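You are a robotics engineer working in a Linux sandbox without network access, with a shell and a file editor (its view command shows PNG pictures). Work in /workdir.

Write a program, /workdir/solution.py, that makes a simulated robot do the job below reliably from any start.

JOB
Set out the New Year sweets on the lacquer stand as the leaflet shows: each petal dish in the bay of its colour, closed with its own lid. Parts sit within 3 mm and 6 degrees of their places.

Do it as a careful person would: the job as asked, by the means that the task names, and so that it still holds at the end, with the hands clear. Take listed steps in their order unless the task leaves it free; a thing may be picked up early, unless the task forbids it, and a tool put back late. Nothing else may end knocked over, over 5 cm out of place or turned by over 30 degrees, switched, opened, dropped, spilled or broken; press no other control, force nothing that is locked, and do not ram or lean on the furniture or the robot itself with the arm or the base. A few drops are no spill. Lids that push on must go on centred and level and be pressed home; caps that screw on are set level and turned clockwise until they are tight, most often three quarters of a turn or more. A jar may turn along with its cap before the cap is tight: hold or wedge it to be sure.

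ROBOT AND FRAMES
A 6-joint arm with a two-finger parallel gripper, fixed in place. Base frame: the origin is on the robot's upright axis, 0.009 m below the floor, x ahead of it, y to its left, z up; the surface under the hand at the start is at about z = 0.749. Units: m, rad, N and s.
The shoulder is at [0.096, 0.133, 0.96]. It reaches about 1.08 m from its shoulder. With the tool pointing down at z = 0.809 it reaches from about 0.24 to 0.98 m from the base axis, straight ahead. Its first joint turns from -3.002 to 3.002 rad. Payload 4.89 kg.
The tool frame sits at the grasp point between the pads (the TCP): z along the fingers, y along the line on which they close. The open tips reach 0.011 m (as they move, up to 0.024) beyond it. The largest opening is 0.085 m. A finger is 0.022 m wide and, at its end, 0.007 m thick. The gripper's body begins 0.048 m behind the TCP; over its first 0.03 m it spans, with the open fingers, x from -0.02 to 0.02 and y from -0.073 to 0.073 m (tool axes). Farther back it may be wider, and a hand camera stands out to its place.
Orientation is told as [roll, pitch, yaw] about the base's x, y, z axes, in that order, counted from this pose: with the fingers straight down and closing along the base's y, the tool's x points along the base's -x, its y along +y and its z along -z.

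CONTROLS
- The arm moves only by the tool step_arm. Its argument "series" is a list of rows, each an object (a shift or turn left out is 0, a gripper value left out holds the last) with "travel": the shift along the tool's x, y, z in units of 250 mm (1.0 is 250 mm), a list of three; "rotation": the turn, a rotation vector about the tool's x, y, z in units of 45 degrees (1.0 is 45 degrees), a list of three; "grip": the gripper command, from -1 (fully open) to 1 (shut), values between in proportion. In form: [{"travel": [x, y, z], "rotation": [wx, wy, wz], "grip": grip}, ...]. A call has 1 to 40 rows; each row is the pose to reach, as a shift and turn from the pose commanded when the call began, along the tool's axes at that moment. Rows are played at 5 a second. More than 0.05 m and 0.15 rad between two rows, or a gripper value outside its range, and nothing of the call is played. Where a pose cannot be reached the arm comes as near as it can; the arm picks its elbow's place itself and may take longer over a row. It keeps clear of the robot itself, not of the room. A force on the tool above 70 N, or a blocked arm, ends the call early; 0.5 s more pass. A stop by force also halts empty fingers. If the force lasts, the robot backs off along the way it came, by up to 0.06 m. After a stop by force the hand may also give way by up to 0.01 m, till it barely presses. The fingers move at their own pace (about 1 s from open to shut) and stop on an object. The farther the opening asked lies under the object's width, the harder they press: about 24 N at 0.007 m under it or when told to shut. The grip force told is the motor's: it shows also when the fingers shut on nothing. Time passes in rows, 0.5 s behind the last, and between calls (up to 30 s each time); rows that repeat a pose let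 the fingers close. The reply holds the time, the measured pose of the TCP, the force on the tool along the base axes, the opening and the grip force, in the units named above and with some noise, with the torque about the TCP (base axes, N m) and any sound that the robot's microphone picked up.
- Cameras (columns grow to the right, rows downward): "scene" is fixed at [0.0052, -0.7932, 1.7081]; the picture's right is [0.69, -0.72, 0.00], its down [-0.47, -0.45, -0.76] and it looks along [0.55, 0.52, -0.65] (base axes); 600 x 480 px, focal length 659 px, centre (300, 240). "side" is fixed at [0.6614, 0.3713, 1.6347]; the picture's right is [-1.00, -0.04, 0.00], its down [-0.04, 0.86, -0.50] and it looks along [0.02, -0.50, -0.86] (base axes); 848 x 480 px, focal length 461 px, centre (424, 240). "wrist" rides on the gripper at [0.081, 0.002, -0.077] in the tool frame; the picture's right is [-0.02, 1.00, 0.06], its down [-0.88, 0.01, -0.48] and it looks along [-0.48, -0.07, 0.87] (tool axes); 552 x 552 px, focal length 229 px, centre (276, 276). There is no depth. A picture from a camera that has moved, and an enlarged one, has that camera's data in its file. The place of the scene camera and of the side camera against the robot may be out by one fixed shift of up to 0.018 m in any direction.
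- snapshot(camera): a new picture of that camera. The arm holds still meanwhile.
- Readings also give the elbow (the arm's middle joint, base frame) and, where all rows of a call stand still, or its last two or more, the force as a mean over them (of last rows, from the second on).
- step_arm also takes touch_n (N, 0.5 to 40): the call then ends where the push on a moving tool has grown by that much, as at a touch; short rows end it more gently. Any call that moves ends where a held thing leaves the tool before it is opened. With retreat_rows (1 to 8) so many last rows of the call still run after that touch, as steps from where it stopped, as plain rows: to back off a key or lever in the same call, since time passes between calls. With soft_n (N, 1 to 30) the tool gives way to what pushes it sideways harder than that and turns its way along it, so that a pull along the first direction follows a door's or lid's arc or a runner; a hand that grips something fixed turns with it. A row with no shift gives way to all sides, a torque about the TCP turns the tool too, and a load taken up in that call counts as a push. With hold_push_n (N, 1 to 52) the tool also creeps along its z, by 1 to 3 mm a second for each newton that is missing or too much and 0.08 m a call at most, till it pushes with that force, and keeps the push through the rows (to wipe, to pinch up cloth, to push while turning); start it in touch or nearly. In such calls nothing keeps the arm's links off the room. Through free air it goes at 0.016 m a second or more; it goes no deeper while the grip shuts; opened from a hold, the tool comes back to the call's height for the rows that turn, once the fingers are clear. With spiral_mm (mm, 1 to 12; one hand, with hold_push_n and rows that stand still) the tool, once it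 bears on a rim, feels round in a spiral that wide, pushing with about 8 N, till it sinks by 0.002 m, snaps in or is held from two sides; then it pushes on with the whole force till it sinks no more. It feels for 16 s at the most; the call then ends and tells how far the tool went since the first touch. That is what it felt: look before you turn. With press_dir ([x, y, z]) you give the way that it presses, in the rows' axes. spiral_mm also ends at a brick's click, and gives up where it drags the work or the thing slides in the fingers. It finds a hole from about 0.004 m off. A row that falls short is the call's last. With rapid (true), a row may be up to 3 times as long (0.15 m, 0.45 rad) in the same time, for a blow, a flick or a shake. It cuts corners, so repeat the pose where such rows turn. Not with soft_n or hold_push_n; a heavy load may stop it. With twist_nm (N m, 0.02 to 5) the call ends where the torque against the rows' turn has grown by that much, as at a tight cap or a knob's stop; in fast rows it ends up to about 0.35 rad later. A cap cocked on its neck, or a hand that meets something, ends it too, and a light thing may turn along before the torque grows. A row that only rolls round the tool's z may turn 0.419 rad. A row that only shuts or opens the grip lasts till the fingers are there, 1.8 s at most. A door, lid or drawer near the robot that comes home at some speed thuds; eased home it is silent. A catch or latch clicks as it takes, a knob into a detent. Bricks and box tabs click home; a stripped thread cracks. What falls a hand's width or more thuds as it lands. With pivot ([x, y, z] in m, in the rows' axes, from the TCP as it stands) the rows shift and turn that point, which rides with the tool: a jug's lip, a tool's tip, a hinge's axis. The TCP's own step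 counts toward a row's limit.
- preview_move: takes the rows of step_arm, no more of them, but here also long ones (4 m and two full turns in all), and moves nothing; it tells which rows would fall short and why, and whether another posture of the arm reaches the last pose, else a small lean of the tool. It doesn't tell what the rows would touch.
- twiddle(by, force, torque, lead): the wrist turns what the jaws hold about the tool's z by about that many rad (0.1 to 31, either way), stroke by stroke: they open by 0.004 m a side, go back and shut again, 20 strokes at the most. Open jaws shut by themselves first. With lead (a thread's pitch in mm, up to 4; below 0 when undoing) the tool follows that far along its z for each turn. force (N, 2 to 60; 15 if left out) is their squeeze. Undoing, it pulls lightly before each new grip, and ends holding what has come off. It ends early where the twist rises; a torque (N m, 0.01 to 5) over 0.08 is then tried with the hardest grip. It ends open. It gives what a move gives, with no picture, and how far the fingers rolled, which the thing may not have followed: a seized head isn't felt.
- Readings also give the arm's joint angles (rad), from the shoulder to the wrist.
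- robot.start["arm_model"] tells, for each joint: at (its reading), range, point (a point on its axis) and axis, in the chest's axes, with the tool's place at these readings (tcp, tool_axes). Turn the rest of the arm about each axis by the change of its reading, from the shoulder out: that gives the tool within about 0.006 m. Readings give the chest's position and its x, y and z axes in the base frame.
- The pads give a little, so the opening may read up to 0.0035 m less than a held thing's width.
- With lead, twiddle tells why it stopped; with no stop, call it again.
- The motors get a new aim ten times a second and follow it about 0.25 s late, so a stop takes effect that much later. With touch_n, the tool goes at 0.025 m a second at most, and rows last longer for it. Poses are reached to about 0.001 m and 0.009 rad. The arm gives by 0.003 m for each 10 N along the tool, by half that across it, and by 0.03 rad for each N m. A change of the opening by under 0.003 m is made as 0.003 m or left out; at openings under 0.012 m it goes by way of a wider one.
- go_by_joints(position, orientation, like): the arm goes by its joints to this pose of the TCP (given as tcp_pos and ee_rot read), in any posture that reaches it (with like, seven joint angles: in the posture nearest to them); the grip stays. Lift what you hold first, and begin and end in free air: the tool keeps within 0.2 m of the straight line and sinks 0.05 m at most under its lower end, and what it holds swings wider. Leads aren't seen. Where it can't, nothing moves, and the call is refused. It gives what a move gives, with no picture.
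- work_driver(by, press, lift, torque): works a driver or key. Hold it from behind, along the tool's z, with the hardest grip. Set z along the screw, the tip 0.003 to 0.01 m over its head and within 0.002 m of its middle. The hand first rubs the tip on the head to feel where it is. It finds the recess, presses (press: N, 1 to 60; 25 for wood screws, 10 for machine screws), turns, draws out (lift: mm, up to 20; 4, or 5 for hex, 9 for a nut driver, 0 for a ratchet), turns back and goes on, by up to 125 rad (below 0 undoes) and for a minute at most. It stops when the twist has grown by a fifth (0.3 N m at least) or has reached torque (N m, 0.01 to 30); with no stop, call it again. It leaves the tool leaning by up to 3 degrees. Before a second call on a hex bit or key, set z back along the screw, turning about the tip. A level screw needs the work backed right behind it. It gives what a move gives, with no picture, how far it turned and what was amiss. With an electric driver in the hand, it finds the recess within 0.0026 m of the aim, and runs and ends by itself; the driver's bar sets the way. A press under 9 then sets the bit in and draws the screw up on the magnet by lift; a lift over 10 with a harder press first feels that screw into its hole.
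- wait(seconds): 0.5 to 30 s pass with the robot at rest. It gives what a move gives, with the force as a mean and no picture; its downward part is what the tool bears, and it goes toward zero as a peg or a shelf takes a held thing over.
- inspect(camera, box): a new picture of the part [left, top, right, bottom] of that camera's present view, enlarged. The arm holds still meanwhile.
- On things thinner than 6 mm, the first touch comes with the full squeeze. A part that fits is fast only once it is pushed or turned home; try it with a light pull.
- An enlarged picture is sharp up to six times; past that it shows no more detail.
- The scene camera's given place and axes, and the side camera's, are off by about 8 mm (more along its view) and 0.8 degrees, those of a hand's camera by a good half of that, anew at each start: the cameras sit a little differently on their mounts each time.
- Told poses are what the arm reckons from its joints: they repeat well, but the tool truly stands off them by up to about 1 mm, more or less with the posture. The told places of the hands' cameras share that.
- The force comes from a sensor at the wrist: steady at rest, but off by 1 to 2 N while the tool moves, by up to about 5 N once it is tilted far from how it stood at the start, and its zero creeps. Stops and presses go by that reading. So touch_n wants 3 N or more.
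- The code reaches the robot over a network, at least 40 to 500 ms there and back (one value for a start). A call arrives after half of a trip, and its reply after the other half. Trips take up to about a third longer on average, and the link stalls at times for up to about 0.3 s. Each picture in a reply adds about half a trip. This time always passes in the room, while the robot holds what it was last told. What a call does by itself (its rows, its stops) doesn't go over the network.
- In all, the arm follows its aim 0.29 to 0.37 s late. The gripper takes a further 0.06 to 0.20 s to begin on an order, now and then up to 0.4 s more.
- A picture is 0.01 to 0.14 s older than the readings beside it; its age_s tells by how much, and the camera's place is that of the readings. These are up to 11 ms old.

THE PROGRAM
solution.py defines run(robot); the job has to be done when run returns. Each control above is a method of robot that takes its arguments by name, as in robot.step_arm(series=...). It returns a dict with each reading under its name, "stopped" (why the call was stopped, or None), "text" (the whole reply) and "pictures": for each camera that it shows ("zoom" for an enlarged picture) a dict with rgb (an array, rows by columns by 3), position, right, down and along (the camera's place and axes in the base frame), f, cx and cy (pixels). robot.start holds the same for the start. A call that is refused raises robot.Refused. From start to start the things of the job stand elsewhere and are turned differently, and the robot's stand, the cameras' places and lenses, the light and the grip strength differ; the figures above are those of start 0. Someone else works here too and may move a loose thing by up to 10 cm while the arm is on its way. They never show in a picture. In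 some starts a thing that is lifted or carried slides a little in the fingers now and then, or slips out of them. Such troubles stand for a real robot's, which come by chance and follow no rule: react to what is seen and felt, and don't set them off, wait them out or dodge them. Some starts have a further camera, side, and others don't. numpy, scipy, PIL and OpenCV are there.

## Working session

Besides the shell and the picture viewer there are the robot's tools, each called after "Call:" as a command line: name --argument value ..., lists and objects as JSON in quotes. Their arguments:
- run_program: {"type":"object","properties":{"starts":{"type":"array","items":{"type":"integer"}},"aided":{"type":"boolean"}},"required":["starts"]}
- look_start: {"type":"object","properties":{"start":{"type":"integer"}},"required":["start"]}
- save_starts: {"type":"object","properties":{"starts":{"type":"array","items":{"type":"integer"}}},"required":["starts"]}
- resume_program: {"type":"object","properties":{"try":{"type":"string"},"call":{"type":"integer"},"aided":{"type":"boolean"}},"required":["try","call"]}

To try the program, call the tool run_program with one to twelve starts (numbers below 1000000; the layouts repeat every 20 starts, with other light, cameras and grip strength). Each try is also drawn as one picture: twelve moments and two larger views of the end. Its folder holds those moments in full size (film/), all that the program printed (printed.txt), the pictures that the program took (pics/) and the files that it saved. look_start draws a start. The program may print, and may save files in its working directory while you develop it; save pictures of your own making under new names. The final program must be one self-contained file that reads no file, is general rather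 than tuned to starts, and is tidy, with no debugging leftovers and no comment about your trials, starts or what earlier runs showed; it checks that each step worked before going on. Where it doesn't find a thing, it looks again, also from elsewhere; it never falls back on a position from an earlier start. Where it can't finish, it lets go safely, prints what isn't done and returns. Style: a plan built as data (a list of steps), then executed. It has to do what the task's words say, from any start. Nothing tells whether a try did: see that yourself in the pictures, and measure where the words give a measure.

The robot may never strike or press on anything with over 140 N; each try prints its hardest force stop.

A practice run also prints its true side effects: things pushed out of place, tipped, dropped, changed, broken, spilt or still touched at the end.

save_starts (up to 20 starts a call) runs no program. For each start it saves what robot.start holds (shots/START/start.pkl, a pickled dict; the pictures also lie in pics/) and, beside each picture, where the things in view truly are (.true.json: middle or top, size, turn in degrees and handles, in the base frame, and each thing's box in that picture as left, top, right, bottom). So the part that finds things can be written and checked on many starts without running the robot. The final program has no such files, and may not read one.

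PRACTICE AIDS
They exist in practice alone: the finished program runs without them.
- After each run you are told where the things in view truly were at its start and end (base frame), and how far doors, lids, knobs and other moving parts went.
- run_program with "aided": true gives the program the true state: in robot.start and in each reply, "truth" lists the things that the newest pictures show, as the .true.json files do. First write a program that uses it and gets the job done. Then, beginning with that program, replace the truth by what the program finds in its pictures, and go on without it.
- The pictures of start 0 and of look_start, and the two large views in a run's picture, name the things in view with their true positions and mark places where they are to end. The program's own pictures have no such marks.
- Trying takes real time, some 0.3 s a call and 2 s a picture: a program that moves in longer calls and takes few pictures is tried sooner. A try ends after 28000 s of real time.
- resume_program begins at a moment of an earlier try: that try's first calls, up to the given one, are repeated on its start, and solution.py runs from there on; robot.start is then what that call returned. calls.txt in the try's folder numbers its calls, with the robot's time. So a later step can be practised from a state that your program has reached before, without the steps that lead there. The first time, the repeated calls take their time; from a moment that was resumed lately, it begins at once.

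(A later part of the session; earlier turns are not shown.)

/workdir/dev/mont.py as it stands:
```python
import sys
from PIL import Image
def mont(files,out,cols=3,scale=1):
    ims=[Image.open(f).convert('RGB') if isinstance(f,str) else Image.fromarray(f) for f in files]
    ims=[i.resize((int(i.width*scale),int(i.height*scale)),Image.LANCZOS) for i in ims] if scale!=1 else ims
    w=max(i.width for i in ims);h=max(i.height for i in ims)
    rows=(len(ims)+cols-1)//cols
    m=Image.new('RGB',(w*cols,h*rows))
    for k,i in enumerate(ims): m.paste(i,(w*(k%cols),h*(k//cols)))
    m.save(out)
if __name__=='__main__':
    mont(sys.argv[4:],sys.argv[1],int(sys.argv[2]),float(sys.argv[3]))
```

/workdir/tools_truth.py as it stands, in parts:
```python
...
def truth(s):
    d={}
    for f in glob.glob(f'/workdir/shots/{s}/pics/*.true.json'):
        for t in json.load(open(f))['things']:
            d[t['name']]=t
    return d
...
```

Call:
run_program --starts '[1,2,3,4,5,6,7,8,9,10,15,16]' --aided true

```text
start 1: the program ran to its end; ended at 75 s after 65 calls; force stops 0; side effects: none; picture: runs/004_start1/film.png
truly, at the start (base frame, m): lacquer sweets stand middle [0.589, 0.361, 0.753], turned -38.0 degrees; pink petal dish middle [0.4, 0.477, 0.758], turned 22.0 degrees; pink petal lid middle [0.838, 0.231, 0.756], turned 112.0 degrees; yellow petal dish middle [0.687, 0.105, 0.758], turned -173.0 degrees; yellow petal lid middle [0.235, 0.532, 0.756], turned -127.0 degrees; green petal dish middle [0.628, 0.002, 0.758], turned 76.0 degrees; green petal lid middle [0.677, 0.538, 0.756], turned 142.0 degrees; blue petal dish middle [0.358, 0.58, 0.758], turned -78.0 degrees; blue petal lid middle [0.788, 0.06, 0.756], turned -129.0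 degrees; white petal dish middle [0.565, 0.666, 0.758], turned 82.0 degrees; white petal lid middle [0.836, 0.352, 0.756], turned 113.0 degrees
truly, at the end (base frame, m): lacquer sweets stand middle [0.589, 0.361, 0.753], turned -38.0 degrees; pink petal dish middle [0.4, 0.477, 0.758], turned 22.0 degrees; pink petal lid middle [0.838, 0.231, 0.756], turned 112.0 degrees; yellow petal dish middle [0.687, 0.105, 0.758], turned -173.0 degrees; yellow petal lid middle [0.235, 0.532, 0.756], turned -127.0 degrees; green petal dish middle [0.628, 0.002, 0.758], turned 76.0 degrees; green petal lid middle [0.677, 0.538, 0.756], turned 142.0 degrees; blue petal dish middle [0.358, 0.58, 0.758], turned -78.0 degrees; blue petal lid middle [0.788, 0.06, 0.756], turned -129.0 degrees; white petal dish middle [0.565, 0.666, 0.758], turned 82.0 degrees; white petal lid middle [0.836, 0.352, 0.756], turned 113.0 degrees

start 2: the program ran to its end; ended at 89 s after 62 calls; force stops 0; side effects: none; picture: runs/004_start2/film.png
truly, at the start (base frame, m): lacquer sweets stand middle [0.632, -0.084, 0.75], turned 92.0 degrees; pink petal dish middle [0.633, 0.146, 0.755], turned -26.0 degrees; pink petal lid middle [0.539, -0.315, 0.752], turned -2.0 degrees; yellow petal dish middle [0.673, -0.362, 0.755], turned 81.0 degrees; yellow petal lid middle [0.571, 0.252, 0.752], turned -89.0 degrees; green petal dish middle [0.883, 0.245, 0.755], turned 151.0 degrees; green petal lid middle [0.933, 0.111, 0.752], turned 124.0 degrees; blue petal dish middle [0.822, -0.463, 0.755], turned -34.0 degrees; blue petal lid middle [0.893, -0.068, 0.752], turned 3.0 degrees; white petal dish middle [0.806, 0.095, 0.755], turned 174.0 degrees; white petal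 lid middle [0.844, -0.361, 0.752], turned -23.0 degrees
truly, at the end (base frame, m): lacquer sweets stand middle [0.632, -0.084, 0.75], turned 92.0 degrees; pink petal dish middle [0.633, 0.146, 0.755], turned -26.0 degrees; pink petal lid middle [0.539, -0.315, 0.752], turned -2.0 degrees; yellow petal dish middle [0.673, -0.362, 0.755], turned 81.0 degrees; yellow petal lid middle [0.571, 0.252, 0.752], turned -89.0 degrees; green petal dish middle [0.883, 0.245, 0.755], turned 151.0 degrees; green petal lid middle [0.933, 0.111, 0.752], turned 124.0 degrees; blue petal dish middle [0.822, -0.463, 0.755], turned -34.0 degrees; blue petal lid middle [0.893, -0.068, 0.752], turned 3.0 degrees; white petal dish middle [0.806, 0.095, 0.755], turned 174.0 degrees; white petal lid middle [0.844, -0.361, 0.752], turned -23.0 degrees

start 3: the program ran to its end; ended at 78 s after 62 calls; force stops 0; side effects: none; picture: runs/004_start3/film.png
truly, at the start (base frame, m): lacquer sweets stand middle [0.609, 0.272, 0.748], turned -55.0 degrees; pink petal dish middle [0.484, 0.471, 0.753], turned 34.0 degrees; pink petal lid middle [0.693, 0.001, 0.75], turned 109.0 degrees; yellow petal dish middle [0.934, 0.173, 0.753], turned 163.0 degrees; yellow petal lid middle [0.852, -0.019, 0.75], turned -149.0 degrees; green petal dish middle [0.78, 0.109, 0.753], turned -113.0 degrees; green petal lid middle [0.367, 0.668, 0.75], turned 161.0 degrees; blue petal dish middle [0.746, -0.088, 0.753], turned -68.0 degrees; blue petal lid middle [0.538, 0.694, 0.75], turned 119.0 degrees; white petal dish middle [0.539, 0.576, 0.753], turned 6.0 degrees; white petal lid middle [0.713, 0.466, 0.75], turned -23.0 degrees
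truly, at the end (base frame, m): lacquer sweets stand middle [0.609, 0.272, 0.748], turned -55.0 degrees; pink petal dish middle [0.484, 0.471, 0.753], turned 34.0 degrees; pink petal lid middle [0.693, 0.001, 0.75], turned 109.0 degrees; yellow petal dish middle [0.934, 0.173, 0.753], turned 163.0 degrees; yellow petal lid middle [0.852, -0.019, 0.75], turned -149.0 degrees; green petal dish middle [0.78, 0.109, 0.753], turned -113.0 degrees; green petal lid middle [0.367, 0.668, 0.75], turned 161.0 degrees; blue petal dish middle [0.746, -0.088, 0.753], turned -68.0 degrees; blue petal lid middle [0.538, 0.694, 0.75], turned 119.0 degrees; white petal dish middle [0.539, 0.576, 0.753], turned 6.0 degrees; white petal lid middle [0.713, 0.466, 0.75], turned -23.0 degrees

start 4: the program ran to its end; ended at 79 s after 65 calls; force stops 0; side effects: none; picture: runs/004_start4/film.png
truly, at the start (base frame, m): lacquer sweets stand middle [0.504, 0.423, 0.755], turned -33.0 degrees; pink petal dish middle [0.591, 0.659, 0.76], turned -52.0 degrees; pink petal lid middle [0.52, 0.751, 0.758], turned -45.0 degrees; yellow petal dish middle [0.721, 0.51, 0.76], turned -64.0 degrees; yellow petal lid middle [0.269, 0.526, 0.758], turned -164.0 degrees; green petal dish middle [0.739, 0.285, 0.76], turned -57.0 degrees; green petal lid middle [0.704, 0.046, 0.758], turned -53.0 degrees; blue petal dish middle [0.336, 0.744, 0.76], turned -94.0 degrees; blue petal lid middle [0.854, 0.267, 0.758], turned 177.0 degrees; white petal dish middle [0.559, 0.13, 0.76], turned -14.0 degrees; white petal lid middle [0.468, 0.611, 0.758], turned -145.0 degrees
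truly, at the end (base frame, m): lacquer sweets stand middle [0.504, 0.423, 0.755], turned -33.0 degrees; pink petal dish middle [0.591, 0.659, 0.76], turned -52.0 degrees; pink petal lid middle [0.52, 0.751, 0.758], turned -45.0 degrees; yellow petal dish middle [0.721, 0.51, 0.76], turned -64.0 degrees; yellow petal lid middle [0.269, 0.526, 0.758], turned -164.0 degrees; green petal dish middle [0.739, 0.285, 0.76], turned -57.0 degrees; green petal lid middle [0.704, 0.046, 0.758], turned -53.0 degrees; blue petal dish middle [0.336, 0.744, 0.76], turned -94.0 degrees; blue petal lid middle [0.854, 0.267, 0.758], turned 177.0 degrees; white petal dish middle [0.559, 0.13, 0.76], turned -14.0 degrees; white petal lid middle [0.468, 0.611, 0.758], turned -145.0 degrees

start 5: the program ran to its end; ended at 86 s after 65 calls; force stops 0; side effects: none; picture: runs/004_start5/film.png
truly, at the start (base frame, m): lacquer sweets stand middle [0.41, 0.394, 0.753], turned 65.0 degrees; pink petal dish middle [0.671, 0.089, 0.758], turned -77.0 degrees; pink petal lid middle [0.543, 0.235, 0.755], turned 72.0 degrees; yellow petal dish middle [0.507, 0.658, 0.758], turned 105.0 degrees; yellow petal lid middle [0.423, 0.748, 0.755], turned 145.0 degrees; green petal dish middle [0.279, 0.723, 0.758], turned -112.0 degrees; green petal lid middle [0.814, 0.278, 0.755], turned 179.0 degrees; blue petal dish middle [0.2, 0.708, 0.758], turned -141.0 degrees; blue petal lid middle [0.228, 0.574, 0.755], turned -88.0 degrees; white petal dish middle [0.672, 0.338, 0.758], turned -118.0 degrees; white petal lid middle [0.608, 0.591, 0.755], turned 94.0 degrees
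truly, at the end (base frame, m): lacquer sweets stand middle [0.41, 0.394, 0.753], turned 65.0 degrees; pink petal dish middle [0.671, 0.089, 0.758], turned -77.0 degrees; pink petal lid middle [0.543, 0.235, 0.755], turned 72.0 degrees; yellow petal dish middle [0.507, 0.658, 0.758], turned 105.0 degrees; yellow petal lid middle [0.423, 0.748, 0.755], turned 145.0 degrees; green petal dish middle [0.279, 0.723, 0.758], turned -112.0 degrees; green petal lid middle [0.814, 0.278, 0.755], turned 179.0 degrees; blue petal dish middle [0.2, 0.708, 0.758], turned -141.0 degrees; blue petal lid middle [0.228, 0.574, 0.755], turned -88.0 degrees; white petal dish middle [0.672, 0.338, 0.758], turned -118.0 degrees; white petal lid middle [0.608, 0.591, 0.755], turned 94.0 degrees

start 6: the program ran to its end; ended at 83 s after 65 calls; force stops 0; side effects: none; picture: runs/004_start6/film.png
truly, at the start (base frame, m): lacquer sweets stand middle [0.488, 0.375, 0.743], turned -50.0 degrees; pink petal dish middle [0.739, 0.206, 0.747], turned -3.0 degrees; pink petal lid middle [0.278, 0.575, 0.745], turned -60.0 degrees; yellow petal dish middle [0.639, 0.096, 0.747], turned -22.0 degrees; yellow petal lid middle [0.846, 0.377, 0.745], turned 49.0 degrees; green petal dish middle [0.384, 0.603, 0.747], turned -122.0 degrees; green petal lid middle [0.235, 0.662, 0.745], turned 161.0 degrees; blue petal dish middle [0.591, -0.008, 0.747], turned 155.0 degrees; blue petal lid middle [0.599, 0.597, 0.745], turned -32.0 degrees; white petal dish middle [0.599, 0.176, 0.747], turned -103.0 degrees; white petal lid middle [0.47, 0.671, 0.745], turned 147.0 degrees
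truly, at the end (base frame, m): lacquer sweets stand middle [0.488, 0.375, 0.743], turned -50.0 degrees; pink petal dish middle [0.739, 0.206, 0.747], turned -3.0 degrees; pink petal lid middle [0.278, 0.575, 0.745], turned -60.0 degrees; yellow petal dish middle [0.639, 0.096, 0.747], turned -22.0 degrees; yellow petal lid middle [0.846, 0.377, 0.745], turned 49.0 degrees; green petal dish middle [0.384, 0.603, 0.747], turned -122.0 degrees; green petal lid middle [0.235, 0.662, 0.745], turned 161.0 degrees; blue petal dish middle [0.591, -0.008, 0.747], turned 155.0 degrees; blue petal lid middle [0.599, 0.597, 0.745], turned -32.0 degrees; white petal dish middle [0.599, 0.176, 0.747], turned -103.0 degrees; white petal lid middle [0.47, 0.671, 0.745], turned 147.0 degrees

start 7: the program ran to its end; ended at 72 s after 65 calls; force stops 0; side effects: none; picture: runs/004_start7/film.png
truly, at the start (base frame, m): lacquer sweets stand middle [0.487, 0.326, 0.76], turned -78.0 degrees; pink petal dish middle [0.391, 0.515, 0.766], turned 31.0 degrees; pink petal lid middle [0.271, 0.503, 0.763], turned -88.0 degrees; yellow petal dish middle [0.522, 0.654, 0.766], turned 79.0 degrees; yellow petal lid middle [0.762, 0.051, 0.763], turned 155.0 degrees; green petal dish middle [0.498, 0.036, 0.766], turned 165.0 degrees; green petal lid middle [0.656, -0.055, 0.763], turned 172.0 degrees; blue petal dish middle [0.448, 0.608, 0.766], turned -155.0 degrees; blue petal lid middle [0.72, 0.216, 0.763], turned 115.0 degrees; white petal dish middle [0.438, 0.748, 0.766], turned 46.0 degrees; white petal lid middle [0.692, 0.371, 0.763], turned 114.0 degrees
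truly, at the end (base frame, m): lacquer sweets stand middle [0.487, 0.326, 0.76], turned -78.0 degrees; pink petal dish middle [0.391, 0.515, 0.766], turned 31.0 degrees; pink petal lid middle [0.271, 0.503, 0.763], turned -88.0 degrees; yellow petal dish middle [0.522, 0.654, 0.766], turned 79.0 degrees; yellow petal lid middle [0.762, 0.051, 0.763], turned 155.0 degrees; green petal dish middle [0.498, 0.036, 0.766], turned 165.0 degrees; green petal lid middle [0.656, -0.055, 0.763], turned 172.0 degrees; blue petal dish middle [0.448, 0.608, 0.766], turned -155.0 degrees; blue petal lid middle [0.72, 0.216, 0.763], turned 115.0 degrees; white petal dish middle [0.438, 0.748, 0.766], turned 46.0 degrees; white petal lid middle [0.692, 0.371, 0.763], turned 114.0 degrees

start 8: the program ran to its end; ended at 85 s after 59 calls; force stops 0; side effects: none; picture: runs/004_start8/film.png
truly, at the start (base frame, m): lacquer sweets stand middle [0.503, 0.439, 0.748], turned -46.0 degrees; pink petal dish middle [0.509, 0.844, 0.753], turned 98.0 degrees; pink petal lid middle [0.749, 0.53, 0.75], turned 138.0 degrees; yellow petal dish middle [0.379, 0.677, 0.753], turned -47.0 degrees; yellow petal lid middle [0.463, 0.184, 0.75], turned 48.0 degrees; green petal dish middle [0.302, 0.575, 0.753], turned -6.0 degrees; green petal lid middle [0.702, 0.291, 0.75], turned -119.0 degrees; blue petal dish middle [0.788, 0.265, 0.753], turned 64.0 degrees; blue petal lid middle [0.66, 0.611, 0.75], turned -15.0 degrees; white petal dish middle [0.166, 0.683, 0.753], turned -7.0 degrees; white petal lid middle [0.945, 0.276, 0.75], turned -47.0 degrees
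truly, at the end (base frame, m): lacquer sweets stand middle [0.503, 0.439, 0.748], turned -46.0 degrees; pink petal dish middle [0.509, 0.844, 0.753], turned 98.0 degrees; pink petal lid middle [0.749, 0.53, 0.75], turned 138.0 degrees; yellow petal dish middle [0.379, 0.677, 0.753], turned -47.0 degrees; yellow petal lid middle [0.463, 0.184, 0.75], turned 48.0 degrees; green petal dish middle [0.302, 0.575, 0.753], turned -6.0 degrees; green petal lid middle [0.702, 0.291, 0.75], turned -119.0 degrees; blue petal dish middle [0.788, 0.265, 0.753], turned 64.0 degrees; blue petal lid middle [0.66, 0.611, 0.75], turned -15.0 degrees; white petal dish middle [0.166, 0.683, 0.753], turned -7.0 degrees; white petal lid middle [0.945, 0.276, 0.75], turned -47.0 degrees; leaflet middle [0.832, 0.684, 0.861], turned -46.0 degrees

start 9: the program ran to its end; ended at 75 s after 65 calls; force stops 0; side effects: none; picture: runs/004_start9/film.png
truly, at the start (base frame, m): lacquer sweets stand middle [0.584, 0.087, 0.753], turned 35.0 degrees; pink petal dish middle [0.531, -0.129, 0.758], turned -38.0 degrees; pink petal lid middle [0.864, -0.125, 0.755], turned -1.0 degrees; yellow petal dish middle [0.714, 0.454, 0.758], turned 165.0 degrees; yellow petal lid middle [0.676, -0.156, 0.755], turned 149.0 degrees; green petal dish middle [0.423, -0.211, 0.758], turned 172.0 degrees; green petal lid middle [0.459, 0.31, 0.755], turned 7.0 degrees; blue petal dish middle [0.548, 0.352, 0.758], turned -1.0 degrees; blue petal lid middle [0.793, 0.283, 0.755], turned 106.0 degrees; white petal dish middle [0.747, -0.225, 0.758], turned -22.0 degrees; white petal lid middle [0.533, 0.53, 0.755], turned -42.0 degrees
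truly, at the end (base frame, m): lacquer sweets stand middle [0.584, 0.087, 0.753], turned 35.0 degrees; pink petal dish middle [0.531, -0.129, 0.758], turned -38.0 degrees; pink petal lid middle [0.864, -0.125, 0.755], turned -1.0 degrees; yellow petal dish middle [0.714, 0.454, 0.758], turned 165.0 degrees; yellow petal lid middle [0.676, -0.156, 0.755], turned 149.0 degrees; green petal dish middle [0.423, -0.211, 0.758], turned 172.0 degrees; green petal lid middle [0.459, 0.31, 0.755], turned 7.0 degrees; blue petal dish middle [0.548, 0.352, 0.758], turned -1.0 degrees; blue petal lid middle [0.793, 0.283, 0.755], turned 106.0 degrees; white petal dish middle [0.747, -0.225, 0.758], turned -22.0 degrees; white petal lid middle [0.533, 0.53, 0.755], turned -42.0 degrees

start 10: the program ran to its end; ended at 76 s after 65 calls; force stops 0; side effects: none; picture: runs/004_start10/film.png
truly, at the start (base frame, m): lacquer sweets stand middle [0.478, 0.449, 0.761], turned -23.0 degrees; pink petal dish middle [0.791, 0.403, 0.766], turned 25.0 degrees; pink petal lid middle [0.622, 0.636, 0.763], turned -69.0 degrees; yellow petal dish middle [0.671, 0.316, 0.766], turned 60.0 degrees; yellow petal lid middle [0.734, 0.263, 0.763], turned -17.0 degrees; green petal dish middle [0.231, 0.835, 0.766], turned 74.0 degrees; green petal lid middle [0.682, 0.152, 0.763], turned 13.0 degrees; blue petal dish middle [0.114, 0.599, 0.766], turned -65.0 degrees; blue petal lid middle [0.509, 0.726, 0.763], turned -24.0 degrees; white petal dish middle [0.203, 0.509, 0.766], turned -177.0 degrees; white petal lid middle [0.279, 0.618, 0.763], turned -177.0 degrees
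truly, at the end (base frame, m): lacquer sweets stand middle [0.478, 0.449, 0.761], turned -23.0 degrees; pink petal dish middle [0.791, 0.403, 0.766], turned 25.0 degrees; pink petal lid middle [0.622, 0.636, 0.763], turned -69.0 degrees; yellow petal dish middle [0.671, 0.316, 0.766], turned 60.0 degrees; yellow petal lid middle [0.734, 0.263, 0.763], turned -17.0 degrees; green petal dish middle [0.231, 0.835, 0.766], turned 74.0 degrees; green petal lid middle [0.682, 0.152, 0.763], turned 13.0 degrees; blue petal dish middle [0.114, 0.599, 0.766], turned -65.0 degrees; blue petal lid middle [0.509, 0.726, 0.763], turned -24.0 degrees; white petal dish middle [0.203, 0.509, 0.766], turned -177.0 degrees; white petal lid middle [0.279, 0.618, 0.763], turned -177.0 degrees

start 15: the program ran to its end; ended at 89 s after 65 calls; force stops 0; side effects: none; picture: runs/004_start15/film.png
truly, at the start (base frame, m): lacquer sweets stand middle [0.424, 0.494, 0.759], turned -35.0 degrees; pink petal dish middle [0.245, 0.656, 0.763], turned -143.0 degrees; pink petal lid middle [0.672, 0.476, 0.761], turned 145.0 degrees; yellow petal dish middle [0.528, 0.718, 0.763], turned -76.0 degrees; yellow petal lid middle [0.297, 0.774, 0.761], turned 7.0 degrees; green petal dish middle [0.079, 0.446, 0.763], turned -150.0 degrees; green petal lid middle [0.171, 0.737, 0.761], turned -144.0 degrees; blue petal dish middle [0.836, 0.333, 0.763], turned -162.0 degrees; blue petal lid middle [0.674, 0.221, 0.761], turned 133.0 degrees; white petal dish middle [0.772, 0.507, 0.763], turned -173.0 degrees; white petal lid middle [0.602, 0.594, 0.761], turned 151.0 degrees
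truly, at the end (base frame, m): lacquer sweets stand middle [0.424, 0.494, 0.759], turned -35.0 degrees; pink petal dish middle [0.245, 0.656, 0.763], turned -143.0 degrees; pink petal lid middle [0.672, 0.476, 0.761], turned 145.0 degrees; yellow petal dish middle [0.528, 0.718, 0.763], turned -76.0 degrees; yellow petal lid middle [0.297, 0.774, 0.761], turned 7.0 degrees; green petal dish middle [0.079, 0.446, 0.763], turned -150.0 degrees; green petal lid middle [0.171, 0.737, 0.761], turned -144.0 degrees; blue petal dish middle [0.836, 0.333, 0.763], turned -162.0 degrees; blue petal lid middle [0.674, 0.221, 0.761], turned 133.0 degrees; white petal dish middle [0.772, 0.507, 0.763], turned -173.0 degrees; white petal lid middle [0.602, 0.594, 0.761], turned 151.0 degrees

start 16: the program ran to its end; ended at 87 s after 65 calls; force stops 0; side effects: none; picture: runs/004_start16/film.png
truly, at the start (base frame, m): lacquer sweets stand middle [0.429, 0.414, 0.755], turned -56.0 degrees; pink petal dish middle [0.278, 0.608, 0.76], turned 34.0 degrees; pink petal lid middle [0.367, 0.737, 0.757], turned -91.0 degrees; yellow petal dish middle [0.16, 0.477, 0.76], turned -29.0 degrees; yellow petal lid middle [0.653, 0.251, 0.757], turned 36.0 degrees; green petal dish middle [0.17, 0.729, 0.76], turned 94.0 degrees; green petal lid middle [0.558, 0.614, 0.757], turned -66.0 degrees; blue petal dish middle [0.663, 0.509, 0.76], turned 177.0 degrees; blue petal lid middle [0.805, 0.159, 0.757], turned -100.0 degrees; white petal dish middle [0.511, 0.115, 0.76], turned 143.0 degrees; white petal lid middle [0.767, 0.316, 0.757], turned 80.0 degrees
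truly, at the end (base frame, m): lacquer sweets stand middle [0.429, 0.414, 0.755], turned -56.0 degrees; pink petal dish middle [0.278, 0.608, 0.76], turned 34.0 degrees; pink petal lid middle [0.367, 0.737, 0.757], turned -91.0 degrees; yellow petal dish middle [0.16, 0.477, 0.76], turned -29.0 degrees; yellow petal lid middle [0.653, 0.251, 0.757], turned 36.0 degrees; green petal dish middle [0.17, 0.729, 0.76], turned 94.0 degrees; green petal lid middle [0.558, 0.614, 0.757], turned -66.0 degrees; blue petal dish middle [0.663, 0.509, 0.76], turned 177.0 degrees; blue petal lid middle [0.805, 0.159, 0.757], turned -100.0 degrees; white petal dish middle [0.511, 0.115, 0.76], turned 143.0 degrees; white petal lid middle [0.767, 0.316, 0.757], turned 80.0 degrees
```

```bash
cd /workdir
python3 - <<'E'
import pickle,sys
sys.path.insert(0,'dev')
from mont import mont
ims=[]
for s in (5,6,8,15):
    L=pickle.load(open(f'runs/004_start{s}/out.pkl','rb'))
    g=lambda i:list(L[i][1]['pictures'].values())[0]['rgb']
    ims+=[g(i) for i in (3,6,9,10)]
mont(ims,'/tmp/a.png',4,0.75)
ims=[]
for s in (1,2,3,4,5,6,7,8,9,10,15,16):
    L=dict(pickle.load(open(f'runs/004_start{s}/out.pkl','rb')))
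    import numpy as np
    for k in ('dish','lid'):
        for c in ('pink','yellow','green','blue','white'):
            n=f'{c} petal {k}'
            ims.append(L[n]['pictures']['zoom']['rgb'] if n in L else np.zeros((552,552,3),np.uint8))
mont(ims,'/tmp/b.png',10,0.28)
E
```

```text
(no output)
```

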